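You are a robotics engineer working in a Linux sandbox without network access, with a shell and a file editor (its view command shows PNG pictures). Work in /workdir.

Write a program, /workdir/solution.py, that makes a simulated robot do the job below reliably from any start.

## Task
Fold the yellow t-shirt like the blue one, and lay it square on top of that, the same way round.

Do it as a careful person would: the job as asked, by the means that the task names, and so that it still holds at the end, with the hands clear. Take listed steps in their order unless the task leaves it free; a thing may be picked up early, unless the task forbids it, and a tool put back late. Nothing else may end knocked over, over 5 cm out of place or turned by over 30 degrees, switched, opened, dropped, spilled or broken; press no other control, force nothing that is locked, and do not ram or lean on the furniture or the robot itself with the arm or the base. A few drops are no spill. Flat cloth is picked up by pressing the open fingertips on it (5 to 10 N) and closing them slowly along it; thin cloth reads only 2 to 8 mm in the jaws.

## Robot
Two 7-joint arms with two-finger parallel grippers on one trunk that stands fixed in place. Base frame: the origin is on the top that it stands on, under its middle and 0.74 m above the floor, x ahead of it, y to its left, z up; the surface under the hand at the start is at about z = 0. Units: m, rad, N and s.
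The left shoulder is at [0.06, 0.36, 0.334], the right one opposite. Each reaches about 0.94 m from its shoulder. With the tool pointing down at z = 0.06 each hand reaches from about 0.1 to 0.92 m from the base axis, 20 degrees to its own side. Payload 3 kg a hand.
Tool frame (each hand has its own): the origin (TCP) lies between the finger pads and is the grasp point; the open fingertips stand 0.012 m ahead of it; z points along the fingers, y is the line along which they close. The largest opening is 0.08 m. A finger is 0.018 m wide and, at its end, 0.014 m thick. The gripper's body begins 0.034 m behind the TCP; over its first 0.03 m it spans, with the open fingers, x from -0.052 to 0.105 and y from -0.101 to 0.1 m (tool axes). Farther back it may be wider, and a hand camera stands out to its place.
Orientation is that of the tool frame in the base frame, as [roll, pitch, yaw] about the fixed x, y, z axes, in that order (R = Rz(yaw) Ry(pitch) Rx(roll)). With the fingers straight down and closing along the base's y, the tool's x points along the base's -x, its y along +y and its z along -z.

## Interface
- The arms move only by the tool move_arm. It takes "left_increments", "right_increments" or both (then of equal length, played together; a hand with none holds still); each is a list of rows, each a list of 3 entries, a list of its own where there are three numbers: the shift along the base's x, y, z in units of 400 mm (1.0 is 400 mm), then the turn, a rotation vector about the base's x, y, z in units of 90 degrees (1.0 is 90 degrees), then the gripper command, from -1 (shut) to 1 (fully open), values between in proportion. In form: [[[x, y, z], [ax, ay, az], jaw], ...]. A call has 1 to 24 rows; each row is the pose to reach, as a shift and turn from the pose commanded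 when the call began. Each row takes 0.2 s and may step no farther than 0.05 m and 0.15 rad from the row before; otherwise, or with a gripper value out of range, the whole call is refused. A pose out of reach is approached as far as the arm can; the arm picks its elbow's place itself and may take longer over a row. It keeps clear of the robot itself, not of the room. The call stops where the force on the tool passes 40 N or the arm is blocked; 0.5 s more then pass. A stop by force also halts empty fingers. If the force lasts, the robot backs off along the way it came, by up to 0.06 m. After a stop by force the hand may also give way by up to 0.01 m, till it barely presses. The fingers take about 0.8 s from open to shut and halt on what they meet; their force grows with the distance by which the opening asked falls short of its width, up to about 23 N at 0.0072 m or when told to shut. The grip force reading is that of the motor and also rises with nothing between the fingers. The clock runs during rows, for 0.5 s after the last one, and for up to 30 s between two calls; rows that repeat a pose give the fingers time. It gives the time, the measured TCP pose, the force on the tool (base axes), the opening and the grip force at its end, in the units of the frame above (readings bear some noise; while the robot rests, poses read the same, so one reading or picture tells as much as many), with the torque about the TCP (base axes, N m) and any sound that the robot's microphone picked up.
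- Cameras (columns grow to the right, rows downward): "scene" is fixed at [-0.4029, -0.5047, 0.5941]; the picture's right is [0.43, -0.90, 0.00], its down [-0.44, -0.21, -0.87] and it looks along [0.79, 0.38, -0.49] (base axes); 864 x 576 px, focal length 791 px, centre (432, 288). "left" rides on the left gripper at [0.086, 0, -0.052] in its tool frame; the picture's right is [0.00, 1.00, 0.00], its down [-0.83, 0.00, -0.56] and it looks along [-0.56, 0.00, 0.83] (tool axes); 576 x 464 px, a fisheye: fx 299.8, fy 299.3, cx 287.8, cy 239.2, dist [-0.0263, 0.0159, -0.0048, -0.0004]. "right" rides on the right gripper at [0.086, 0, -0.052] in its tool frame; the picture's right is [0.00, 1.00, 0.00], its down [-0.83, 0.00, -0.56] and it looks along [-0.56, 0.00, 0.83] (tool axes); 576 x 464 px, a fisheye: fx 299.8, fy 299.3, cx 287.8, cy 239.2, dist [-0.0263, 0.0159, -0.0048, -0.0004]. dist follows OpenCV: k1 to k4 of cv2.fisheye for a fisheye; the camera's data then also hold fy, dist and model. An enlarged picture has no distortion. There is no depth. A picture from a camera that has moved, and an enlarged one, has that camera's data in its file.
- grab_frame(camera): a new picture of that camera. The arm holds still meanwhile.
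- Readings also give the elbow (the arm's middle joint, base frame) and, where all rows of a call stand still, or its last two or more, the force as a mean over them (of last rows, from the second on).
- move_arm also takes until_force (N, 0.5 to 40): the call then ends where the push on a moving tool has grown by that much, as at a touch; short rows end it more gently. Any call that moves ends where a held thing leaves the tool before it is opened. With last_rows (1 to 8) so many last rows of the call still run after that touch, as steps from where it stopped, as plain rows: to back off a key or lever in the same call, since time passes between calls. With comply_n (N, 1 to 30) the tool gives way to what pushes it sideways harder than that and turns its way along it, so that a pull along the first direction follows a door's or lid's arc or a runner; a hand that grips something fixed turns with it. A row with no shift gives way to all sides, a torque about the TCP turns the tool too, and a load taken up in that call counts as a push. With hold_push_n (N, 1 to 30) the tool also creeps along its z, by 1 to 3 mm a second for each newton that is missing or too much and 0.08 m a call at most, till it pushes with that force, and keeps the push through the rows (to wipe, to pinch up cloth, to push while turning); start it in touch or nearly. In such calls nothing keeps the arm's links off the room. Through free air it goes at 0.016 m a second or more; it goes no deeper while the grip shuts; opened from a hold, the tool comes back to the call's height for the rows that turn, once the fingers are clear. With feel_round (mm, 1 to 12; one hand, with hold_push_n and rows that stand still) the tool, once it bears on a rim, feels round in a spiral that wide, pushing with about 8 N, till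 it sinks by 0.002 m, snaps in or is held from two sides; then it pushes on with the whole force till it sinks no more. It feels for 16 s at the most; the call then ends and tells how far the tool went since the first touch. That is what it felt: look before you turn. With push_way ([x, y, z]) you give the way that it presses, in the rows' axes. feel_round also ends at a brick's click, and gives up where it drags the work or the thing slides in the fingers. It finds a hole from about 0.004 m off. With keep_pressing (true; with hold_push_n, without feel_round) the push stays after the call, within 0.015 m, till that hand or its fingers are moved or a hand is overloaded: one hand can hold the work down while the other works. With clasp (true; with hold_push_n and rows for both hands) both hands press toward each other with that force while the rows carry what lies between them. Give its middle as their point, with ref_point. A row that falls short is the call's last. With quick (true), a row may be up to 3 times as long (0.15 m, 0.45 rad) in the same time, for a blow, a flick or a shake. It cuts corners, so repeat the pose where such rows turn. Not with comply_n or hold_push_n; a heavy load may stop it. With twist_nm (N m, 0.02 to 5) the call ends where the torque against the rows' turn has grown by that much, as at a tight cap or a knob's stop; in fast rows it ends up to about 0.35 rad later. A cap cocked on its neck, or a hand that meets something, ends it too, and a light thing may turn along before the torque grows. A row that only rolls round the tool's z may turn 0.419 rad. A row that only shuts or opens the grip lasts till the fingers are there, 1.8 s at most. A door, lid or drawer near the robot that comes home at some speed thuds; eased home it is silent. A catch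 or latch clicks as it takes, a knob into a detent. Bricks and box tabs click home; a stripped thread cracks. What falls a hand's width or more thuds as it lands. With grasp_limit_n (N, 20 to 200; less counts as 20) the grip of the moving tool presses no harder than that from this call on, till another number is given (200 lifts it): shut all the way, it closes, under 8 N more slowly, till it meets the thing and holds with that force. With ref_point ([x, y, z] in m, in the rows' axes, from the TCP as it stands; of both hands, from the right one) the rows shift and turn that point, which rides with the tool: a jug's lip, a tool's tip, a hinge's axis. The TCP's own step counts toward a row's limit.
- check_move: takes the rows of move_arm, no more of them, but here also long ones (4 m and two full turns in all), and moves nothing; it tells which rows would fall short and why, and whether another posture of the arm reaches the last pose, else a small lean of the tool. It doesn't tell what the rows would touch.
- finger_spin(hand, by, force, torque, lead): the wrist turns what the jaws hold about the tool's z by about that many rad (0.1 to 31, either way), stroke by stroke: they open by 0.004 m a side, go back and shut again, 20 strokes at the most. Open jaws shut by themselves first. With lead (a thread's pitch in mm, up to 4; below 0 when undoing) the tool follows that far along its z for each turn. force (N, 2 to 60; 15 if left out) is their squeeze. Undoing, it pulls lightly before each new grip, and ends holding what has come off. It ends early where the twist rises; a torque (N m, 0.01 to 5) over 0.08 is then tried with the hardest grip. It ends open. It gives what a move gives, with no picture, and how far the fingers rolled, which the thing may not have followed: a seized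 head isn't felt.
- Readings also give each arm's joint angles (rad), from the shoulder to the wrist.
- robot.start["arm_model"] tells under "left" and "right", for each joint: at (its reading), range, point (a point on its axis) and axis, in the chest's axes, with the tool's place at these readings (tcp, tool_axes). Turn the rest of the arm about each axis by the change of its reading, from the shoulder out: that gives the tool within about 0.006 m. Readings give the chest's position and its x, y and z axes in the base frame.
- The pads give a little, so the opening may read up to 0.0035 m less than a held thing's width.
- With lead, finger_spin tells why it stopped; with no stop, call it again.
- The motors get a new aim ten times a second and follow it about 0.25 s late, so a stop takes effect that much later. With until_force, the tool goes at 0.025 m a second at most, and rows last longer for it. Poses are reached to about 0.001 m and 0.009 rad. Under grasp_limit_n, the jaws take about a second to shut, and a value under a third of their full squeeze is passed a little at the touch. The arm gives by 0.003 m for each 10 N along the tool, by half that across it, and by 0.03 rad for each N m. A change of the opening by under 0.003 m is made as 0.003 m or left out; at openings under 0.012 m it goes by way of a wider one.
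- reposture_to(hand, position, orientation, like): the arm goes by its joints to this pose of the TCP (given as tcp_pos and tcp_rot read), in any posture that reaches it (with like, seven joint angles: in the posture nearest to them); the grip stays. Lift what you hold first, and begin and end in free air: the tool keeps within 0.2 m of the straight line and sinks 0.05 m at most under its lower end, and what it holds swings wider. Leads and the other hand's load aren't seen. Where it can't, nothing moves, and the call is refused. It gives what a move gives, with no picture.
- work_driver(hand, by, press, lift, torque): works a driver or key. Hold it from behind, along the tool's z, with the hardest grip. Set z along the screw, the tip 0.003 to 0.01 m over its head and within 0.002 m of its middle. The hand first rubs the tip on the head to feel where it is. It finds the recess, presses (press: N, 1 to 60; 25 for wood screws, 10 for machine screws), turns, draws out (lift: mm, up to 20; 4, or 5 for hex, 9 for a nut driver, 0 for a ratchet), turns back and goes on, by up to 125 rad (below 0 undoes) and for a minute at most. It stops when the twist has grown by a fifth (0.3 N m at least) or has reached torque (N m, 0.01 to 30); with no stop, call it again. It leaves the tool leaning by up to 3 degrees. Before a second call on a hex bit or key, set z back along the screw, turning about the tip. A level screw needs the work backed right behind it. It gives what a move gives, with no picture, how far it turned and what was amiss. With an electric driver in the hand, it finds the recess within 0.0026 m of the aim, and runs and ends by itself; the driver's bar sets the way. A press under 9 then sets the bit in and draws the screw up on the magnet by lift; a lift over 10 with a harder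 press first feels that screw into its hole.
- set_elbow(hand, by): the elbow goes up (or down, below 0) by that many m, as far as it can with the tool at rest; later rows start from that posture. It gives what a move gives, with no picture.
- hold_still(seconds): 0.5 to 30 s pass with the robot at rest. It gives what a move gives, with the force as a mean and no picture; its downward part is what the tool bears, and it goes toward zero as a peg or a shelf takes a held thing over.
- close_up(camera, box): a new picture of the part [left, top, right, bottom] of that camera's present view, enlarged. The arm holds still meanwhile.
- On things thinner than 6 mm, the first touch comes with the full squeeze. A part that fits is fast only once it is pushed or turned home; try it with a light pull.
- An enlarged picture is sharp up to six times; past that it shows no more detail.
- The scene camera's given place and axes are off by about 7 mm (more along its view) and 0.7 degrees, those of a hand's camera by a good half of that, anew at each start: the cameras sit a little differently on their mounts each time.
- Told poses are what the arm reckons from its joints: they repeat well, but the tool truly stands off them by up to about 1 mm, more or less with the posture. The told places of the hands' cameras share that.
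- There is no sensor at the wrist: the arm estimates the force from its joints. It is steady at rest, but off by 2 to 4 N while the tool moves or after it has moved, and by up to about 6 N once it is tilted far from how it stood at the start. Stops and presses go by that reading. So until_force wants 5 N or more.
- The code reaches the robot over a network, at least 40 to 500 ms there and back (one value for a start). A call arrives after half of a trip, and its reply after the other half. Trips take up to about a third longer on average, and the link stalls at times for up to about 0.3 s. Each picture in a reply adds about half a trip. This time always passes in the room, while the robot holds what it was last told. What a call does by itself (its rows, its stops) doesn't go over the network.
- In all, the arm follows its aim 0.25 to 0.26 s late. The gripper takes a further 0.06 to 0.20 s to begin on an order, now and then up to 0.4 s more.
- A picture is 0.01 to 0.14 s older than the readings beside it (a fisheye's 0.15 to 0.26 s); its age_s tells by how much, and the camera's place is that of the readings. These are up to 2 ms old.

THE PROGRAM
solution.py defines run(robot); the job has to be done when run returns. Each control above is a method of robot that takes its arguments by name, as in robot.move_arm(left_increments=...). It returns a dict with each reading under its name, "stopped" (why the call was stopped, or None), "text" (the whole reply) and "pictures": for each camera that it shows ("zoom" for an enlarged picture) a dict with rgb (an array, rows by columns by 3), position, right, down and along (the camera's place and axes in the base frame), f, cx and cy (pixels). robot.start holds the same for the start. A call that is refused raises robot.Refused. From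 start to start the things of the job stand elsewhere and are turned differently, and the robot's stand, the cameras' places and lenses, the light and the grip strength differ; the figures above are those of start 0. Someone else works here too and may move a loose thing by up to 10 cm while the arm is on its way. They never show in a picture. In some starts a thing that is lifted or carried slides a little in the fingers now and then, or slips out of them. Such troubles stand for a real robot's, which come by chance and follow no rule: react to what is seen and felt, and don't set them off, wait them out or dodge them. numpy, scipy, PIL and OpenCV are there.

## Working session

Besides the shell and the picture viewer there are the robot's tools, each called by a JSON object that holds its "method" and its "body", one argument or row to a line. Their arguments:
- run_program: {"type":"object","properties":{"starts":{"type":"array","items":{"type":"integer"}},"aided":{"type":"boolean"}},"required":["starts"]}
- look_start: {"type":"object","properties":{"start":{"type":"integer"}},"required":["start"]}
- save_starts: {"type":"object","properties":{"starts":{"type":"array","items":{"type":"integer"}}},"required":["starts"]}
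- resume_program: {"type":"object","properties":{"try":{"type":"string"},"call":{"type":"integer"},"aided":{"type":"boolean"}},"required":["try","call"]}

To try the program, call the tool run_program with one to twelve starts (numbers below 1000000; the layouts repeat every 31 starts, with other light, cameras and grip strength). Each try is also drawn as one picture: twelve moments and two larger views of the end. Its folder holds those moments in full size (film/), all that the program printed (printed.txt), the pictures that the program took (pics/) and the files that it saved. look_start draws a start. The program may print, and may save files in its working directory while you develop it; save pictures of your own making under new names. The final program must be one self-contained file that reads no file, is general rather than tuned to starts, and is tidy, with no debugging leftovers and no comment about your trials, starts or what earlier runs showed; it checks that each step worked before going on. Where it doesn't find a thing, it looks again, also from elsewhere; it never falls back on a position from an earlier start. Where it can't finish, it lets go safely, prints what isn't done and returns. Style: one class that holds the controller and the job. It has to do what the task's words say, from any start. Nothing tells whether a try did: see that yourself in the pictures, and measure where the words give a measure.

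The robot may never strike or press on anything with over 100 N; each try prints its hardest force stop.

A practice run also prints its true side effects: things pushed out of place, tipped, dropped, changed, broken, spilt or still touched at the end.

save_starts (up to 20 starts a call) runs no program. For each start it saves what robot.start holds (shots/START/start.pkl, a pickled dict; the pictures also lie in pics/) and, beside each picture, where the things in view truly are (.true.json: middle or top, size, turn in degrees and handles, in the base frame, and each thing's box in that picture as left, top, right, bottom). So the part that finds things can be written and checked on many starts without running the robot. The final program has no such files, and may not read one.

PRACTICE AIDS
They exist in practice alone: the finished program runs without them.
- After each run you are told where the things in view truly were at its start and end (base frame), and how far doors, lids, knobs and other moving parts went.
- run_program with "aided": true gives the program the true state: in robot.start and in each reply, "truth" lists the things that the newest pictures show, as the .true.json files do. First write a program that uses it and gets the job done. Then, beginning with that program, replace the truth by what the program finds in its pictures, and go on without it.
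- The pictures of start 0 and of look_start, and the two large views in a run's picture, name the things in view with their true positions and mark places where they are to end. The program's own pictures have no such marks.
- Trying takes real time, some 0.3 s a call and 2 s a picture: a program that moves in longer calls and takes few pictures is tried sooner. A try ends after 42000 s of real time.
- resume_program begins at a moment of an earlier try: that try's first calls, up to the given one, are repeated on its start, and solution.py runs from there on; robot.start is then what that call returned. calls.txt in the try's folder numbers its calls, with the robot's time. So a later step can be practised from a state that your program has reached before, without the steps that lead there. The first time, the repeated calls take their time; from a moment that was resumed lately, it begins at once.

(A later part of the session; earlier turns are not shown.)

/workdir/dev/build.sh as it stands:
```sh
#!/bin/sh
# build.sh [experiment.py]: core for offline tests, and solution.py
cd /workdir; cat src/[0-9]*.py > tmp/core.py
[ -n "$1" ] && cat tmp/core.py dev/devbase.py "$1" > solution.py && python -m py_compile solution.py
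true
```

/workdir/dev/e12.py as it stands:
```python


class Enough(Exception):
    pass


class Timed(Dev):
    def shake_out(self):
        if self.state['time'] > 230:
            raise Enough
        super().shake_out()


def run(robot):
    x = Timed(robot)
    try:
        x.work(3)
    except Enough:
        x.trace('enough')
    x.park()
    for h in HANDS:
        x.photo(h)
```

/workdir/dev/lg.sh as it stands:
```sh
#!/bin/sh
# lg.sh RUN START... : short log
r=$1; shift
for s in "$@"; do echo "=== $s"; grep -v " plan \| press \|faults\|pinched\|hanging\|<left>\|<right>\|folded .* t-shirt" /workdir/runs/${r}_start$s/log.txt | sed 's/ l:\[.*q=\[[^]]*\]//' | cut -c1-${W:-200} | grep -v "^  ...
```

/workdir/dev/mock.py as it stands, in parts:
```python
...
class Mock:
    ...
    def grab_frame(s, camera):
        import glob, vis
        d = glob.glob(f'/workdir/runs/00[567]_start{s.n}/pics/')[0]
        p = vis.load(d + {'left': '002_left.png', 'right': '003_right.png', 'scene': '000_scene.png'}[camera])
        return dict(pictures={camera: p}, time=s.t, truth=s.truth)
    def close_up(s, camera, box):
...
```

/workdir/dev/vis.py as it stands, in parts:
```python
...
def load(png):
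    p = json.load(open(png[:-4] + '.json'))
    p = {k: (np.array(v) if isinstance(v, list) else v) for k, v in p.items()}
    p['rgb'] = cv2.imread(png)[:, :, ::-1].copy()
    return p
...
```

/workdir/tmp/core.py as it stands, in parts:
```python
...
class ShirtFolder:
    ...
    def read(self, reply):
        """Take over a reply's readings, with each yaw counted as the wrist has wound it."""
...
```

{"method": "run_program", "body": {
  "starts": [12,13,14,15,16,17,18,19,20,21]
}}

```text
start 12: the program ran to its end; ended at 4 s after 3 calls; force stops 0; side effects: none; picture: runs/030_start12/film.png
truly, at the start (base frame, m): yellow t-shirt middle [0.18, -0.157, 0.022], its own corners (two of the hem, then the upper outer ends) [[0.124, -0.16, 0.003], [0.186, -0.153, 0.002], [0.188, -0.227, 0.001], [0.181, -0.034, 0.002]], the middle of its top edge [0.235, -0.141, 0.002], 22% lying open; folded blue t-shirt middle [0.317, -0.504, 0.031], turned -59.0 degrees; folded white t-shirt middle [0.323, -0.499, 0.01], turned -62.0 degrees
truly, at the end (base frame, m): yellow t-shirt middle [0.18, -0.157, 0.022], its own corners (two of the hem, then the upper outer ends) [[0.124, -0.16, 0.003], [0.186, -0.153, 0.002], [0.188, -0.227, 0.001], [0.181, -0.034, 0.002]], the middle of its top edge [0.235, -0.141, 0.002], 22% lying open

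start 13: the program ran to its end; ended at 3 s after 3 calls; force stops 0; side effects: none; picture: runs/030_start13/film.png
truly, at the start (base frame, m): yellow t-shirt middle [0.222, 0.056, 0.022], its own corners (two of the hem, then the upper outer ends) [[0.185, 0.015, 0.003], [0.223, 0.063, 0.002], [0.277, 0.013, 0.001], [0.135, 0.143, 0.001]], the middle of its top edge [0.249, 0.107, 0.002], 22% lying open; wooden peg middle [0.516, 0.54, 0.012], turned -87.0 degrees; wooden peg middle [0.54, 0.54, 0.012], turned 88.0 degrees; peg tin middle [0.54, 0.54, 0.018], turned -90.0 degrees; wooden peg middle [0.563, 0.54, 0.012], turned -92.0 degrees; folded blue t-shirt middle [0.301, -0.221, 0.031], turned -98.0 degrees; folded white t-shirt middle [0.311, -0.224, 0.01], turned -101.0 degrees
truly, at the end (base frame, m): yellow t-shirt middle [0.222, 0.056, 0.022], its own corners (two of the hem, then the upper outer ends) [[0.185, 0.015, 0.003], [0.223, 0.063, 0.002], [0.277, 0.013, 0.001], [0.135, 0.143, 0.001]], the middle of its top edge [0.249, 0.107, 0.002], 22% lying open

start 14: the program ran to its end; ended at 4 s after 3 calls; force stops 0; side effects: none; picture: runs/030_start14/film.png
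truly, at the start (base frame, m): yellow t-shirt middle [0.194, 0.1, 0.022], its own corners (two of the hem, then the upper outer ends) [[0.144, 0.076, 0.003], [0.198, 0.106, 0.002], [0.228, 0.039, 0.001], [0.148, 0.214, 0.002]], the middle of its top edge [0.239, 0.136, 0.002], 22% lying open; wooden peg middle [0.516, 0.64, 0.012], turned -87.0 degrees; wooden peg middle [0.54, 0.64, 0.012], turned 88.0 degrees; peg tin middle [0.54, 0.64, 0.018], turned -90.0 degrees; wooden peg middle [0.563, 0.64, 0.012], turned -92.0 degrees
truly, at the end (base frame, m): yellow t-shirt middle [0.194, 0.1, 0.022], its own corners (two of the hem, then the upper outer ends) [[0.144, 0.076, 0.003], [0.198, 0.106, 0.002], [0.228, 0.039, 0.001], [0.148, 0.214, 0.002]], the middle of its top edge [0.239, 0.136, 0.002], 22% lying open

start 15: the program ran to its end; ended at 4 s after 3 calls; force stops 0; side effects: none; picture: runs/030_start15/film.png
truly, at the start (base frame, m): yellow t-shirt middle [0.256, -0.048, 0.022], its own corners (two of the hem, then the upper outer ends) [[0.302, -0.018, 0.003], [0.253, -0.054, 0.002], [0.214, 0.008, 0.001], [0.316, -0.155, 0.002]], the middle of its top edge [0.216, -0.09, 0.002], 22% lying open; folded blue t-shirt middle [0.295, 0.213, 0.031], turned 70.0 degrees; folded white t-shirt middle [0.285, 0.21, 0.01], turned 68.0 degrees
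truly, at the end (base frame, m): yellow t-shirt middle [0.256, -0.048, 0.022], its own corners (two of the hem, then the upper outer ends) [[0.302, -0.018, 0.003], [0.253, -0.054, 0.002], [0.214, 0.008, 0.001], [0.316, -0.155, 0.002]], the middle of its top edge [0.216, -0.09, 0.002], 22% lying open

start 16: the program ran to its end; ended at 4 s after 3 calls; force stops 0; side effects: none; picture: runs/030_start16/film.png
truly, at the start (base frame, m): yellow t-shirt middle [0.239, -0.121, 0.022], its own corners (two of the hem, then the upper outer ends) [[0.293, -0.107, 0.003], [0.234, -0.126, 0.002], [0.218, -0.054, 0.001], [0.261, -0.242, 0.002]], the middle of its top edge [0.188, -0.147, 0.002], 22% lying open; folded blue t-shirt middle [0.318, 0.323, 0.031], turned 90.0 degrees; folded white t-shirt middle [0.308, 0.321, 0.01], turned 87.0 degrees
truly, at the end (base frame, m): yellow t-shirt middle [0.239, -0.121, 0.022], its own corners (two of the hem, then the upper outer ends) [[0.293, -0.107, 0.003], [0.234, -0.126, 0.002], [0.218, -0.054, 0.001], [0.261, -0.242, 0.002]], the middle of its top edge [0.188, -0.147, 0.002], 22% lying open

start 17: the program ran to its end; ended at 4 s after 3 calls; force stops 0; side effects: none; picture: runs/030_start17/film.png
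truly, at the start (base frame, m): yellow t-shirt middle [0.283, -0.086, 0.022], its own corners (two of the hem, then the upper outer ends) [[0.33, -0.056, 0.003], [0.28, -0.092, 0.002], [0.242, -0.029, 0.001], [0.342, -0.194, 0.002]], the middle of its top edge [0.242, -0.127, 0.002], 22% lying open; folded blue t-shirt middle [0.31, 0.314, 0.031], turned 100.0 degrees; folded white t-shirt middle [0.3, 0.302, 0.01], turned 98.0 degrees
truly, at the end (base frame, m): yellow t-shirt middle [0.283, -0.086, 0.022], its own corners (two of the hem, then the upper outer ends) [[0.33, -0.056, 0.003], [0.28, -0.092, 0.002], [0.242, -0.029, 0.001], [0.342, -0.194, 0.002]], the middle of its top edge [0.242, -0.127, 0.002], 22% lying open

start 18: the program ran to its end; ended at 5 s after 3 calls; force stops 0; side effects: none; picture: runs/030_start18/film.png
truly, at the start (base frame, m): yellow t-shirt middle [0.277, -0.188, 0.022], its own corners (two of the hem, then the upper outer ends) [[0.332, -0.188, 0.003], [0.271, -0.192, 0.002], [0.272, -0.118, 0.001], [0.269, -0.311, 0.002]], the middle of its top edge [0.22, -0.201, 0.002], 22% lying open
truly, at the end (base frame, m): yellow t-shirt middle [0.277, -0.188, 0.022], its own corners (two of the hem, then the upper outer ends) [[0.332, -0.188, 0.003], [0.271, -0.192, 0.002], [0.272, -0.118, 0.001], [0.269, -0.311, 0.002]], the middle of its top edge [0.22, -0.201, 0.002], 22% lying open

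start 19: the program ran to its end; ended at 4 s after 3 calls; force stops 0; side effects: none; picture: runs/030_start19/film.png
truly, at the start (base frame, m): yellow t-shirt middle [0.187, 0.121, 0.022], its own corners (two of the hem, then the upper outer ends) [[0.133, 0.111, 0.003], [0.193, 0.125, 0.002], [0.204, 0.053, 0.001], [0.173, 0.243, 0.002]], the middle of its top edge [0.24, 0.143, 0.002], 22% lying open; wooden peg middle [0.466, 0.69, 0.012], turned -87.0 degrees; wooden peg middle [0.49, 0.69, 0.012], turned 88.0 degrees; peg tin middle [0.49, 0.69, 0.018], turned -90.0 degrees; wooden peg middle [0.513, 0.69, 0.012], turned -92.0 degrees
truly, at the end (base frame, m): yellow t-shirt middle [0.187, 0.121, 0.022], its own corners (two of the hem, then the upper outer ends) [[0.133, 0.111, 0.003], [0.193, 0.125, 0.002], [0.204, 0.053, 0.001], [0.173, 0.243, 0.002]], the middle of its top edge [0.24, 0.143, 0.002], 22% lying open

start 20: the program ran to its end; ended at 4 s after 3 calls; force stops 0; side effects: none; picture: runs/030_start20/film.png
truly, at the start (base frame, m): yellow t-shirt middle [0.177, -0.062, 0.022], its own corners (two of the hem, then the upper outer ends) [[0.139, -0.102, 0.003], [0.179, -0.055, 0.002], [0.231, -0.107, 0.001], [0.094, 0.029, 0.002]], the middle of its top edge [0.207, -0.012, 0.002], 21% lying open; folded blue t-shirt middle [0.255, -0.501, 0.031], turned -73.0 degrees; folded white t-shirt middle [0.264, -0.49, 0.01], turned -76.0 degrees
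truly, at the end (base frame, m): yellow t-shirt middle [0.177, -0.062, 0.022], its own corners (two of the hem, then the upper outer ends) [[0.139, -0.102, 0.003], [0.179, -0.055, 0.002], [0.231, -0.107, 0.001], [0.094, 0.029, 0.002]], the middle of its top edge [0.207, -0.012, 0.002], 21% lying open

start 21: the program ran to its end; ended at 5 s after 3 calls; force stops 0; side effects: none; picture: runs/030_start21/film.png
truly, at the start (base frame, m): yellow t-shirt middle [0.23, -0.145, 0.022], its own corners (two of the hem, then the upper outer ends) [[0.278, -0.117, 0.003], [0.227, -0.151, 0.002], [0.191, -0.087, 0.001], [0.285, -0.255, 0.002]], the middle of its top edge [0.188, -0.184, 0.002], 22% lying open
truly, at the end (base frame, m): yellow t-shirt middle [0.23, -0.145, 0.022], its own corners (two of the hem, then the upper outer ends) [[0.278, -0.117, 0.003], [0.227, -0.151, 0.002], [0.191, -0.087, 0.001], [0.285, -0.255, 0.002]], the middle of its top edge [0.188, -0.184, 0.002], 22% lying open
```

{"method": "run_program", "body": {
  "starts": [22,23,24,25,26,27,28,29,30]
}}

```text
start 22: the program ran to its end; ended at 4 s after 3 calls; force stops 0; side effects: none; picture: runs/031_start22/film.png
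truly, at the start (base frame, m): yellow t-shirt middle [0.263, -0.119, 0.022], its own corners (two of the hem, then the upper outer ends) [[0.316, -0.102, 0.003], [0.258, -0.124, 0.002], [0.239, -0.053, 0.001], [0.291, -0.238, 0.002]], the middle of its top edge [0.212, -0.147, 0.002], 22% lying open; folded blue t-shirt middle [0.276, 0.227, 0.031], turned 84.0 degrees
truly, at the end (base frame, m): yellow t-shirt middle [0.263, -0.119, 0.022], its own corners (two of the hem, then the upper outer ends) [[0.316, -0.102, 0.003], [0.258, -0.124, 0.002], [0.239, -0.053, 0.001], [0.291, -0.238, 0.002]], the middle of its top edge [0.212, -0.147, 0.002], 22% lying open

start 23: the program ran to its end; ended at 5 s after 3 calls; force stops 0; side effects: none; picture: runs/031_start23/film.png
truly, at the start (base frame, m): yellow t-shirt middle [0.287, -0.172, 0.022], its own corners (two of the hem, then the upper outer ends) [[0.342, -0.163, 0.003], [0.282, -0.176, 0.002], [0.272, -0.103, 0.001], [0.298, -0.294, 0.002]], the middle of its top edge [0.233, -0.193, 0.002], 22% lying open
truly, at the end (base frame, m): yellow t-shirt middle [0.287, -0.172, 0.022], its own corners (two of the hem, then the upper outer ends) [[0.342, -0.163, 0.003], [0.282, -0.176, 0.002], [0.272, -0.103, 0.001], [0.298, -0.294, 0.002]], the middle of its top edge [0.233, -0.193, 0.002], 22% lying open

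start 24: the program ran to its end; ended at 4 s after 3 calls; force stops 0; side effects: none; picture: runs/031_start24/film.png
truly, at the start (base frame, m): yellow t-shirt middle [0.208, -0.097, 0.022], its own corners (two of the hem, then the upper outer ends) [[0.245, -0.056, 0.003], [0.207, -0.104, 0.002], [0.153, -0.054, 0.001], [0.295, -0.185, 0.002]], the middle of its top edge [0.181, -0.148, 0.002], 21% lying open
truly, at the end (base frame, m): yellow t-shirt middle [0.208, -0.097, 0.022], its own corners (two of the hem, then the upper outer ends) [[0.245, -0.056, 0.003], [0.207, -0.104, 0.002], [0.153, -0.054, 0.001], [0.295, -0.185, 0.002]], the middle of its top edge [0.181, -0.148, 0.002], 21% lying open

start 25: the program ran to its end; ended at 5 s after 3 calls; force stops 0; side effects: none; picture: runs/031_start25/film.png
truly, at the start (base frame, m): yellow t-shirt middle [0.257, -0.19, 0.022], its own corners (two of the hem, then the upper outer ends) [[0.31, -0.172, 0.003], [0.253, -0.195, 0.002], [0.232, -0.124, 0.001], [0.288, -0.309, 0.002]], the middle of its top edge [0.208, -0.219, 0.002], 22% lying open
truly, at the end (base frame, m): yellow t-shirt middle [0.257, -0.19, 0.022], its own corners (two of the hem, then the upper outer ends) [[0.31, -0.172, 0.003], [0.253, -0.195, 0.002], [0.232, -0.124, 0.001], [0.288, -0.309, 0.002]], the middle of its top edge [0.208, -0.219, 0.002], 22% lying open

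start 26: the program ran to its end; ended at 13 s after 5 calls; force stops 0; side effects: none; picture: runs/031_start26/film.png
truly, at the start (base frame, m): yellow t-shirt middle [0.204, 0.033, 0.022], its own corners (two of the hem, then the upper outer ends) [[0.149, 0.028, 0.003], [0.21, 0.037, 0.002], [0.214, -0.037, 0.001], [0.202, 0.156, 0.002]], the middle of its top edge [0.259, 0.05, 0.002], 22% lying open; folded blue t-shirt middle [0.314, -0.33, 0.031], turned -73.0 degrees; folded white t-shirt middle [0.324, -0.319, 0.01], turned -76.0 degrees; wooden peg middle [0.516, 0.54, 0.012], turned -87.0 degrees; wooden peg middle [0.563, 0.54, 0.012], turned -92.0 degrees; wooden peg middle [0.54, 0.54, 0.012], turned 88.0 degrees; peg tin middle [0.54, 0.54, 0.018], turned -90.0 degrees
truly, at the end (base frame, m): yellow t-shirt middle [0.204, 0.033, 0.022], its own corners (two of the hem, then the upper outer ends) [[0.149, 0.028, 0.003], [0.21, 0.037, 0.002], [0.214, -0.037, 0.001], [0.202, 0.156, 0.002]], the middle of its top edge [0.259, 0.05, 0.002], 22% lying open

start 27: the program ran to its end; ended at 4 s after 3 calls; force stops 0; side effects: none; picture: runs/031_start27/film.png
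truly, at the start (base frame, m): yellow t-shirt middle [0.232, -0.112, 0.022], its own corners (two of the hem, then the upper outer ends) [[0.279, -0.082, 0.003], [0.229, -0.118, 0.002], [0.191, -0.055, 0.001], [0.291, -0.22, 0.002]], the middle of its top edge [0.191, -0.153, 0.002], 22% lying open
truly, at the end (base frame, m): yellow t-shirt middle [0.232, -0.112, 0.022], its own corners (two of the hem, then the upper outer ends) [[0.279, -0.082, 0.003], [0.229, -0.118, 0.002], [0.191, -0.055, 0.001], [0.291, -0.22, 0.002]], the middle of its top edge [0.191, -0.153, 0.002], 22% lying open

start 28: the program ran to its end; ended at 4 s after 3 calls; force stops 0; side effects: none; picture: runs/031_start28/film.png
truly, at the start (base frame, m): yellow t-shirt middle [0.198, -0.153, 0.022], its own corners (two of the hem, then the upper outer ends) [[0.143, -0.161, 0.003], [0.203, -0.149, 0.002], [0.212, -0.222, 0.001], [0.188, -0.031, 0.002]], the middle of its top edge [0.252, -0.133, 0.002], 22% lying open; folded blue t-shirt middle [0.287, -0.544, 0.031], turned -105.0 degrees; folded white t-shirt middle [0.296, -0.544, 0.01], turned -107.0 degrees
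truly, at the end (base frame, m): yellow t-shirt middle [0.198, -0.153, 0.022], its own corners (two of the hem, then the upper outer ends) [[0.143, -0.161, 0.003], [0.203, -0.149, 0.002], [0.212, -0.222, 0.001], [0.188, -0.031, 0.002]], the middle of its top edge [0.252, -0.133, 0.002], 22% lying open

start 29: the program ran to its end; ended at 4 s after 3 calls; force stops 0; side effects: none; picture: runs/031_start29/film.png
truly, at the start (base frame, m): yellow t-shirt middle [0.227, -0.143, 0.022], its own corners (two of the hem, then the upper outer ends) [[0.281, -0.128, 0.003], [0.222, -0.148, 0.002], [0.205, -0.076, 0.001], [0.25, -0.263, 0.002]], the middle of its top edge [0.176, -0.169, 0.002], 22% lying open; folded blue t-shirt middle [0.227, 0.073, 0.031], turned 58.0 degrees
truly, at the end (base frame, m): yellow t-shirt middle [0.227, -0.143, 0.022], its own corners (two of the hem, then the upper outer ends) [[0.281, -0.128, 0.003], [0.222, -0.148, 0.002], [0.205, -0.076, 0.001], [0.25, -0.263, 0.002]], the middle of its top edge [0.176, -0.169, 0.002], 22% lying open

start 30: the program ran to its end; ended at 4 s after 3 calls; force stops 0; side effects: none; picture: runs/031_start30/film.png
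truly, at the start (base frame, m): yellow t-shirt middle [0.255, -0.028, 0.022], its own corners (two of the hem, then the upper outer ends) [[0.31, -0.016, 0.003], [0.25, -0.032, 0.002], [0.237, 0.04, 0.001], [0.274, -0.149, 0.002]], the middle of its top edge [0.203, -0.052, 0.002], 22% lying open; folded blue t-shirt middle [0.35, 0.296, 0.031], turned 100.0 degrees; folded white t-shirt middle [0.339, 0.284, 0.01], turned 98.0 degrees
truly, at the end (base frame, m): yellow t-shirt middle [0.255, -0.028, 0.022], its own corners (two of the hem, then the upper outer ends) [[0.31, -0.016, 0.003], [0.25, -0.032, 0.002], [0.237, 0.04, 0.001], [0.274, -0.149, 0.002]], the middle of its top edge [0.203, -0.052, 0.002], 22% lying open
```

```bash
cd /workdir; for n in $(seq 0 30); do d=$(ls -d runs/029_start$n runs/030_start$n runs/031_start$n 2>/dev/null); mkdir -p surv/$n; for c in left right; do f=$(ls $d/pics/*_$c.png | tail -1); cp $f surv/$n/$c.png; cp ${f%.png}.json surv/$n/$c.json; done; cp $d/pics/000_scene.png surv/$n/scene.png; cp $d/pics/000_scene.json surv/$n/scene.json; done; ls runs/029_start0/pics; 
python - <<'EOF'
import re
s=open('dev/mock.py').read()
i=s.index("        d = glob.glob"); j=s.index("        return dict(pictures")
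s=s[:i]+"        p = vis.load(f'/workdir/surv/{s.n}/{camera}.png')\n"+s[j:]
open('dev/mock.py','w').write(s)
EOF
dev/build.sh dev/e12.py; cat tmp/pilefit.py; grep -h "folding" runs/028_start*/log.txt | cut -c1-200; cat shots/11/pics/000_right.true.json | head -c 1500
```

```text
000_left.json
000_left.png
000_right.json
000_right.png
000_scene.json
000_scene.png
002_left.json
002_left.png
003_right.json
003_right.png
import glob,json,re,numpy as np
for d in sorted(glob.glob('runs/02[45]_start*')):
    n=int(d.split('start')[1]); L=open(d+'/log.txt').read()
    m=re.findall(r'folding.*?pile=\[([^\]]*)\]',L)
    if not m: continue
    p=np.array(m[0].split(),float)
    T={}
    for f in glob.glob(f'shots/{n}/pics/*.true.json'):
        j=json.load(open(f)); j=j if isinstance(j,list) else j.get('things',j)
        for t in j:
            if 'folded' in t['name']: T[t['name']]=t
    for k,t in T.items():
        c=np.array(t['centre']); a=np.array([np.cos(p[2]),np.sin(p[2])]); e=c[:2]-p[:2]
        print(n,k,'ahead %.3f left %.3f'%(e@a,e@[-a[1],a[0]]),'fit',p[2:],{q:v for q,v in t.items() if q not in('name','box','centre')})
 578.9  2557 folding off=[0. 0.] pile=[ 0.295 -0.461 -0.537  0.202  0.168] end=[-2.182 -0.378  0.28   1.308 -0.632  0.442]
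 468.8  2239 folding off=[0. 0.] pile=[ 0.316 -0.506  0.553  0.205  0.169] end=[-1.543 -0.631 -0.399  2.013 -0.006 -0.363]
 347.8  1518 folding off=[0. 0.] pile=[0.28  0.232 3.042 0.206 0.171] end=[ 1.873  0.07   0.779  1.393 -0.224  0.329]
 341.1  1486 folding off=[0. 0.] pile=[ 0.26   0.11  -2.901  0.203  0.169] end=[-1.258 -0.049 -0.622  1.71  -0.344  0.395]
{"time_s": 0.0, "things": [{"name": "yellow t-shirt", "centre": [0.149, -0.141, 0.022], "corners": [[0.038, -0.155, 0.015], [0.15, -0.236, 0.017], [0.257, -0.114, 0.011], [0.098, -0.023, 0.005]], "top_z": 0.065, "own_corners": [[0.098, -0.163, 0.003], [0.154, -0.136, 0.002], [0.18, -0.204, 0.001], [0.109, -0.025, 0.002]], "lies_open": 0.22, "neck": [0.196, -0.108, 0.002], "box": [488, -51, 593, 74]}, {"name": "folded blue t-shirt", "centre": [0.305, -0.464, 0.031], "size": [0.189, 0.229, 0.021], "yaw": -122.0, "tilt": 0, "foot_top_z": [0.021, 0.042], "box": [163, -87, 470, 159]}, {"name": "folded white t-shirt", "centre": [0.313, -0.461, 0.01], "size": [0.189, 0.229, 0.021], "yaw": -124.0, "tilt": 0, "foot_top_z": [-0.002, 0.022], "box": [203, 2, 457, 159]}]}
```

```bash
cd /workdir; W=220 dev/lg.sh 028 5 11 12 13
```

```text
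=== 5
   2.8     4 survey table=[ 0.508 -0.728  0.682] walls=[-0.217  1.    -0.748  0.702] pile=[0.305 0.241 2.989 0.203 0.169] shirt=[ 0.295 -0.062]
  29.4   144 state length=0.5
  50.3   306 state length=0.5
  75.9   490 STOP stopped in row 6 (left hand): the held thing left the tool; the commanded pose is now the measured one
  75.9   490 state span=0.521
  75.9   490 state TROUBLE shake_out the shirt slipped from the fingers
  90.0   570 survey table=[ 0.51  -0.73   0.674] walls=[-0.215  1.    -0.75   0.694] pile=[0.311 0.237 2.992 0.203 0.169] shirt=[ 0.39  -0.025]
 116.5   706 state length=0.434
 139.8   879 state length=0.5
 168.0  1047 STOP stopped in row 6 (left hand): the force on the tool changed by as much as was asked; the commanded pose now lies on the row's line, as far a
 168.0  1047 state span=0.518
 182.2  1127 survey table=[ 0.51  -0.728  0.676] walls=[-0.215  1.    -0.748  0.696] pile=[0.311 0.238 2.993 0.203 0.169] shirt=[ 0.328 -0.31 ]
 184.6  1131 slanting shape=[ 0.359  0.184  0.076 -0.233  0.089  1.099 -0.092  0.282] error=0.011 neck=-1.0 crosswise=False
 210.0  1242 state length=0.44
 228.4  1393 STOP stopped in row 2 (left hand): the force on the tool changed by as much as was asked; the commanded pose now lies on the row's line, as far a
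 228.4  1393 state span=0.433
 232.0  1423 state length=0.476
 256.4  1615 STOP stopped in row 3 (left hand): the force on the tool changed by as much as was asked; the commanded pose now lies on the row's line, as far a
 256.4  1615 state span=0.446
 260.7  1642 state length=0.5
 281.1  1766 STOP stopped in row 4 (left hand): the force on the tool changed by as much as was asked; the commanded pose now lies on the row's line, as far a
 281.1  1766 state span=0.469
 296.6  1837 survey table=[ 0.512 -0.726  0.676] walls=[-0.213  1.    -0.746  0.696] pile=[0.311 0.237 2.994 0.203 0.169] shirt=[ 0.363 -0.36 ]
 296.6  1840 slanting shape=[ 0.377  0.134  0.109 -0.257 -0.288  1.152 -0.192  0.314] error=0.011 neck=1.0 crosswise=True
 325.5  1962 state length=0.476
 349.0  2100 STOP stopped in row 4 (left hand): the force on the tool changed by as much as was asked; the commanded pose now lies on the row's line, as far a
 349.0  2100 state span=0.472
 367.5  2169 survey table=[ 0.512 -0.728  0.676] walls=[-0.213  1.    -0.748  0.696] pile=[0.312 0.237 2.992 0.203 0.169] shirt=[ 0.331 -0.331]
 367.5  2172 slanting shape=[ 0.412  0.175  0.039 -0.139  0.142  1.104 -0.013  0.277] error=0.008 neck=1.0 crosswise=True
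 380.1  2208 STOP stopped in row 1 (right hand): the force on the tool passed its limit at 49 N (the readings are from after the stop); the commanded pose is 
 388.2  2256 state length=0.46
 407.6  2376 STOP stopped in row 2 (left hand): the force on the tool changed by as much as was asked; the commanded pose now lies on the row's line, as far a
 407.6  2376 state span=0.424
 411.9  2404 state length=0.5
 434.6  2534 STOP stopped in row 6 (left hand): the force on the tool changed by as much as was asked; the commanded pose now lies on the row's line, as far a
 434.6  2534 state span=0.507
 451.1  2605 survey table=[ 0.51  -0.726  0.676] walls=[-0.215  1.    -0.746  0.696] pile=[0.313 0.237 2.991 0.203 0.169] shirt=[ 0.287 -0.29 ]
 453.4  2608 slanting shape=[ 0.396  0.228  0.044 -0.101 -0.542  0.877  0.34   0.282] error=0.02 neck=1.0 crosswise=True
 475.7  2688 state length=0.426
 499.4  2837 state length=0.5
 526.7  2995 state span=0.53
 540.6  3051 survey table=[ 0.514 -0.728  0.678] walls=[-0.211  1.    -0.748  0.698] pile=[0.313 0.24  2.997 0.202 0.168] shirt=[ 0.361 -0.315]
 540.6  3054 slanting shape=[ 0.444  0.155  0.082 -0.203 -0.346  1.096 -0.077  0.278] error=0.011 neck=1.0 crosswise=True
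 562.2  3127 state length=0.412
 581.0  3236 state length=0.5
 605.4  3385 STOP stopped in row 5 (left hand): the force on the tool changed by as much as was asked; the commanded pose now lies on the row's line, as far a
 605.4  3385 state span=0.493
 619.9  3436 survey table=[ 0.512 -0.728  0.676] walls=[-0.213  1.    -0.748  0.696] pile=[0.313 0.237 2.992 0.202 0.169] shirt=[ 0.343 -0.347]
 619.9  3439 slanting shape=[ 0.419  0.18   0.055 -0.161 -0.031  0.99   0.073  0.279] error=0.006 neck=-1.0 crosswise=False
 638.3  3477 STOP stopped in row 3 (right hand): the force on the tool passed its limit at 52 N (the readings are from after the stop); the commanded pose is 
 650.2  3561 state span=0.393
 664.1  3625 lie shape=[ 0.017  0.103  0.161 -0.019  0.435  0.334  0.066  1.363] error=0.03 front=0.288
 664.1  3625 state TROUBLE fold_side the shirt does not come to lie flat
 664.1  3625 enough
=== 11
   3.2     4 survey table=[ 0.654 -0.912  0.486] walls=[-0.2    0.654 -0.932  0.506] pile=[ 0.294 -0.458 -0.541  0.2    0.166] shirt=[ 0.138 -0.135]
  32.1   175 state length=0.308
  52.6   355 state length=0.5
  76.6   529 STOP stopped in row 6 (left hand): the force on the tool changed by as much as was asked; the commanded pose now lies on the row's line, as far a
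  76.6   529 state span=0.515
  88.8   588 survey table=[ 0.654 -0.912  0.484] walls=[-0.2    0.654 -0.932  0.504] pile=[ 0.294 -0.458 -0.538  0.2    0.166] shirt=[0.425 0.079]
  92.2   591 slanting shape=[ 0.38   0.166  0.093 -0.258 -0.147  1.112 -0.097  0.312] error=0.011 neck=1.0 crosswise=False
 109.8   673 state length=0.466
 137.1   825 STOP stopped in row 5 (right hand): the force on the tool changed by as much as was asked; the commanded pose now lies on the row's line, as far 
 137.1   825 state span=0.481
 148.7   889 survey table=[ 0.654 -0.912  0.484] walls=[-0.2    0.654 -0.932  0.504] pile=[ 0.294 -0.459 -0.539  0.2    0.167] shirt=[ 0.398 -0.103]
 152.2   893 slanting shape=[ 0.362  0.15   0.064 -0.232  0.02   1.094 -0.006  0.283] error=0.01 neck=1.0 crosswise=False
 177.9  1016 state length=0.474
 204.3  1175 STOP stopped in row 4 (right hand): the force on the tool changed by as much as was asked; the commanded pose now lies on the row's line, as far 
 204.3  1175 state span=0.476
 216.6  1239 survey table=[ 0.652 -0.912  0.484] walls=[-0.2    0.652 -0.932  0.504] pile=[ 0.294 -0.459 -0.535  0.2    0.166] shirt=[0.394 0.091]
 219.5  1243 slanting shape=[ 0.417  0.194  0.067 -0.111 -0.16   1.063 -0.217  0.282] error=0.014 neck=1.0 crosswise=False
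 244.9  1340 state length=0.482
 270.0  1480 STOP stopped in row 6 (left hand): the force on the tool changed by as much as was asked; the commanded pose now lies on the row's line, as far a
 270.0  1480 state span=0.526
 281.8  1551 survey table=[ 0.652 -0.912  0.484] walls=[-0.2    0.652 -0.932  0.504] pile=[ 0.294 -0.459 -0.537  0.2    0.166] shirt=[0.353 0.074]
 285.3  1556 slanting shape=[ 0.434  0.212  0.011 -0.094 -0.278  1.075  0.326  0.301] error=0.015 neck=1.0 crosswise=False
 306.0  1655 state length=0.498
 326.9  1762 STOP stopped in row 5 (left hand): the force on the tool changed by as much as was asked; the commanded pose now lies on the row's line, as far a
 326.9  1762 state span=0.487
 340.8  1819 survey table=[ 0.652 -0.912  0.484] walls=[-0.2    0.652 -0.932  0.504] pile=[ 0.294 -0.458 -0.537  0.2    0.166] shirt=[ 0.397 -0.038]
 345.0  1824 slanting shape=[ 0.43   0.16   0.05  -0.123  0.134  1.125  0.005  0.275] error=0.007 neck=1.0 crosswise=False
 375.2  1941 state span=0.395
 388.4  2002 lie shape=[0.08  0.154 0.148 0.112 0.412 0.439 0.008 0.96 ] error=0.004 front=0.746
 416.1  2105 state span=0.394
 428.3  2155 lie shape=[ 0.091  0.067  0.162  0.181  0.433  0.43  -0.007  0.78 ] error=0.003 front=0.128
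 428.3  2156 fold cuff=[0.599 0.123] tip=[0.582 0.128]
 459.4  2262 strip box=[0.35  0.034 1.589 0.424 0.167] over=0.005
 459.4  2262 past past=0.011
 459.4  2262 half landing=[0.347 0.239] radius=0.194
 503.1  2364 hem shift=[ 0.001 -0.007] spans=[0.132 0.125]
 503.1  2367 hem shift=[ 0.001 -0.014] spans=[0.132 0.125]
 522.4  2418 survey table=[ 0.654 -0.912  0.484] walls=[-0.2    0.654 -0.932  0.504] pile=[ 0.294 -0.458 -0.537  0.2    0.166] shirt=[0.353 0.153]
 529.8  2424 packet box=[0.352 0.158 1.606 0.209 0.171] over=0.006 fill=1.016
 529.8  2424 carry hang=0.186 turn=0.998 gaps=[0.036 0.036]
 578.9  2557 folding off=[0. 0.] pile=[ 0.295 -0.461 -0.537  0.202  0.168] end=[-2.182 -0.378  0.28   1.308 -0.632  0.442]
 588.7  2661 <scene> cross 0.005 [[0.434, -0.459, 0.087], [0.374, -0.559, 0.086], [0.444, -0.502, 0.164], [0.382, -0.568, 0.185]] neck [0.441, -0.527, 0.091] open 0.09 top 0.299 rect [[0.332, -0.579], [0.394, -0.603], [0
 588.7  2661 state film
 612.0  2811 packet box=[ 0.257 -0.451 -0.651  0.194  0.166] over=0.014 fill=1.025
 612.0  2811 state TROUBLE check the shirt is not folded neatly
 612.0  2811 enough
=== 12
   3.2     4 survey table=[ 0.658 -0.924  0.482] walls=[-0.2    0.658 -0.944  0.502] pile=[ 0.317 -0.505  0.553  0.205  0.169] shirt=[ 0.178 -0.15 ]
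  24.6   132 state length=0.382
  44.6   303 state length=0.5
  73.1   482 STOP stopped in row 6 (right hand): the force on the tool changed by as much as was asked; the commanded pose now lies on the row's line, as far 
  73.1   482 state span=0.521
  85.6   552 survey table=[ 0.66  -0.924  0.48 ] walls=[-0.2    0.66  -0.944  0.5  ] pile=[ 0.317 -0.505  0.552  0.205  0.169] shirt=[ 0.389 -0.093]
  88.7   556 slanting shape=[ 0.426  0.199 -0.009 -0.104 -0.18   1.119  0.253  0.278] error=0.013 neck=1.0 crosswise=False
 115.4   680 state length=0.476
 137.2   823 STOP stopped in row 3 (left hand): the force on the tool changed by as much as was asked; the commanded pose now lies on the row's line, as far a
 137.2   823 state span=0.451
 143.1   864 state length=0.468
 165.1  1030 STOP stopped in row 3 (right hand): the force on the tool changed by as much as was asked; the commanded pose now lies on the row's line, as far 
 165.1  1030 state span=0.444
 171.0  1074 state length=0.476
 200.1  1236 STOP stopped in row 4 (right hand): the force on the tool changed by as much as was asked; the commanded pose now lies on the row's line, as far 
 200.1  1236 state span=0.465
 204.2  1263 state length=0.5
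 233.6  1448 STOP stopped in row 6 (left hand): the force on the tool changed by as much as was asked; the commanded pose now lies on the row's line, as far a
 233.6  1448 state span=0.502
 247.0  1514 survey table=[ 0.658 -0.924  0.48 ] walls=[-0.2    0.658 -0.944  0.5  ] pile=[ 0.317 -0.505  0.554  0.205  0.169] shirt=[0.411 0.072]
 252.1  1520 slanting shape=[ 0.435  0.192  0.045 -0.145  0.159  1.097 -0.027  0.286] error=0.008 neck=1.0 crosswise=False
 269.8  1569 STOP stopped in row 2 (right hand): the force on the tool passed its limit at 49 N (the readings are from after the stop); the commanded pose is 
 289.9  1689 state span=0.394
 302.4  1738 lie shape=[0.094 0.155 0.154 0.113 0.408 0.439 0.022 0.889] error=0.004 front=0.883
 329.5  1824 state span=0.393
 341.6  1875 lie shape=[0.088 0.079 0.155 0.176 0.43  0.437 0.008 0.946] error=0.003 front=0.113
 341.6  1875 fold cuff=[0.606 0.13 ] tip=[0.598 0.122]
 369.3  1957 strip box=[0.367 0.026 1.608 0.424 0.176] over=0.004
 369.3  1957 past past=0.009
 369.3  1957 half landing=[0.361 0.227] radius=0.192
 393.9  2032 hem shift=[-0.011  0.001] spans=[0.15 0.14]
 393.9  2034 hem shift=[ 0.003 -0.004] spans=[0.146 0.14 ]
 414.9  2116 survey table=[ 0.66  -0.924  0.48 ] walls=[-0.2    0.66  -0.944  0.5  ] pile=[ 0.317 -0.505  0.555  0.205  0.169] shirt=[0.364 0.149]
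 421.1  2122 packet box=[0.363 0.153 1.619 0.211 0.178] over=0.009 fill=1.018
 421.1  2122 carry hang=0.191 turn=2.076 gaps=[0.036 0.037]
 468.8  2239 folding off=[0. 0.] pile=[ 0.316 -0.506  0.553  0.205  0.169] end=[-1.543 -0.631 -0.399  2.013 -0.006 -0.363]
 477.6  2329 <scene> cross 0.003 [[0.382, -0.407, 0.098], [0.439, -0.465, 0.1], [0.418, -0.399, 0.16], [0.452, -0.481, 0.195]] neck [0.437, -0.419, 0.1] open 0.08 top 0.31 rect [[0.344, -0.408], [0.456, -0.519], [0.49, -
 477.6  2329 state film
 483.3  2385 short ["left hand out of reach, approached as far as the arm can: row 6 (row 6: the arm would meet the robot's body; short by 0.017 m and 0.087 rad)"]
 483.3  2385 state TROUBLE stack a hand fell short of its way
 486.2  2416 short ["left hand out of reach, approached as far as the arm can: row 1 (row 1: the arm would meet the robot's body; short by 0.042 m and 0.087 rad)"]
 490.4  2443 short ['left hand out of reach, approached as far as the arm can: row 4 (row 4: the arm would meet the other arm; short by 0.022 m and 0.035 rad)']
 490.4  2443 state TROUBLE stack a hand fell short of its way
 498.2  2449 survey table=[ 0.662 -0.924  0.48 ] walls=[-0.2    0.662 -0.944  0.5  ] pile=[ 0.316 -0.506  0.553  0.205  0.169] shirt=[ 0.293 -0.545]
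 503.9  2454 packet box=[ 0.296 -0.525  2.172  0.192  0.219] over=0.017 fill=1.014
 503.9  2454 state TROUBLE stack the shirt is not folded neatly
 503.9  2454 enough
=== 13
   2.6     4 survey table=[ 0.664 -0.718  0.676] walls=[-0.2    0.664 -0.738  0.696] pile=[ 0.301 -0.221 -0.131  0.203  0.169] shirt=[0.218 0.058]
  26.4   147 state length=0.35
  45.3   350 state length=0.478
  73.3   571 state span=0.529
  88.6   637 survey table=[ 0.664 -0.718  0.674] walls=[-0.2    0.664 -0.738  0.694] pile=[ 0.302 -0.22  -0.133  0.202  0.169] shirt=[0.4   0.269]
  93.3   642 slanting shape=[ 0.444  0.169  0.098 -0.238 -0.096  1.068 -0.014  0.28 ] error=0.008 neck=-1.0 crosswise=True
 124.3   753 state length=0.414
 144.8   882 state length=0.494
 171.4  1072 STOP stopped in row 4 (right hand): the force on the tool changed by as much as was asked; the commanded pose now lies on the row's line, as far 
 171.4  1072 state span=0.474
 190.3  1151 survey table=[ 0.664 -0.718  0.674] walls=[-0.2    0.664 -0.738  0.694] pile=[ 0.302 -0.221 -0.128  0.203  0.169] shirt=[0.384 0.302]
 195.1  1156 slanting shape=[ 0.424  0.165  0.046 -0.109 -0.1    0.866 -0.178  0.257] error=0.013 neck=1.0 crosswise=False
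 217.5  1235 state length=0.43
 239.6  1387 STOP stopped in row 2 (right hand): the force on the tool changed by as much as was asked; the commanded pose now lies on the row's line, as far 
 239.6  1387 state span=0.426
 246.2  1434 state length=0.46
 265.8  1578 STOP stopped in row 2 (right hand): the force on the tool changed by as much as was asked; the commanded pose now lies on the row's line, as far 
 265.8  1578 state span=0.415
 270.0  1606 state length=0.5
 298.0  1763 STOP stopped in row 5 (right hand): the force on the tool changed by as much as was asked; the commanded pose now lies on the row's line, as far 
 298.0  1763 state span=0.483
 314.4  1816 survey table=[ 0.664 -0.718  0.674] walls=[-0.2    0.664 -0.738  0.694] pile=[ 0.302 -0.221 -0.13   0.203  0.169] shirt=[0.365 0.293]
 316.9  1819 slanting shape=[ 0.426  0.161  0.048 -0.163 -0.269  1.03  -0.207  0.303] error=0.007 neck=1.0 crosswise=False
 345.4  1929 state span=0.394
 357.9  1983 lie shape=[ 0.078  0.14   0.159  0.147  0.399  0.411 -0.221  0.379] error=0.004 front=0.387
 390.7  2108 state span=0.396
 403.2  2156 lie shape=[0.049 0.097 0.137 0.144 0.418 0.425 0.172 0.354] error=0.007 front=0.28
 432.8  2274 state span=0.394
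 445.5  2330 lie shape=[ 0.121  0.033  0.157  0.189  0.43   0.369 -0.16   1.385] error=0.006 front=0.398
 475.8  2427 state span=0.394
 489.3  2475 lie shape=[ 0.063  0.091  0.127  0.152  0.427  0.418 -0.112  1.003] error=0.006 front=0.723
 518.5  2573 state span=0.394
 531.0  2628 lie shape=[ 0.096  0.056  0.137  0.196  0.431  0.384 -0.061  1.232] error=0.005 front=0.207
 555.7  2712 state span=0.392
 568.7  2774 lie shape=[ 0.102  0.06   0.131  0.181  0.426  0.383 -0.066  1.118] error=0.005 front=0.853
 598.8  2887 state span=0.394
 606.5  2933 state TROUBLE fold_side the shirt does not come to lie flat
 606.5  2933 enough
```

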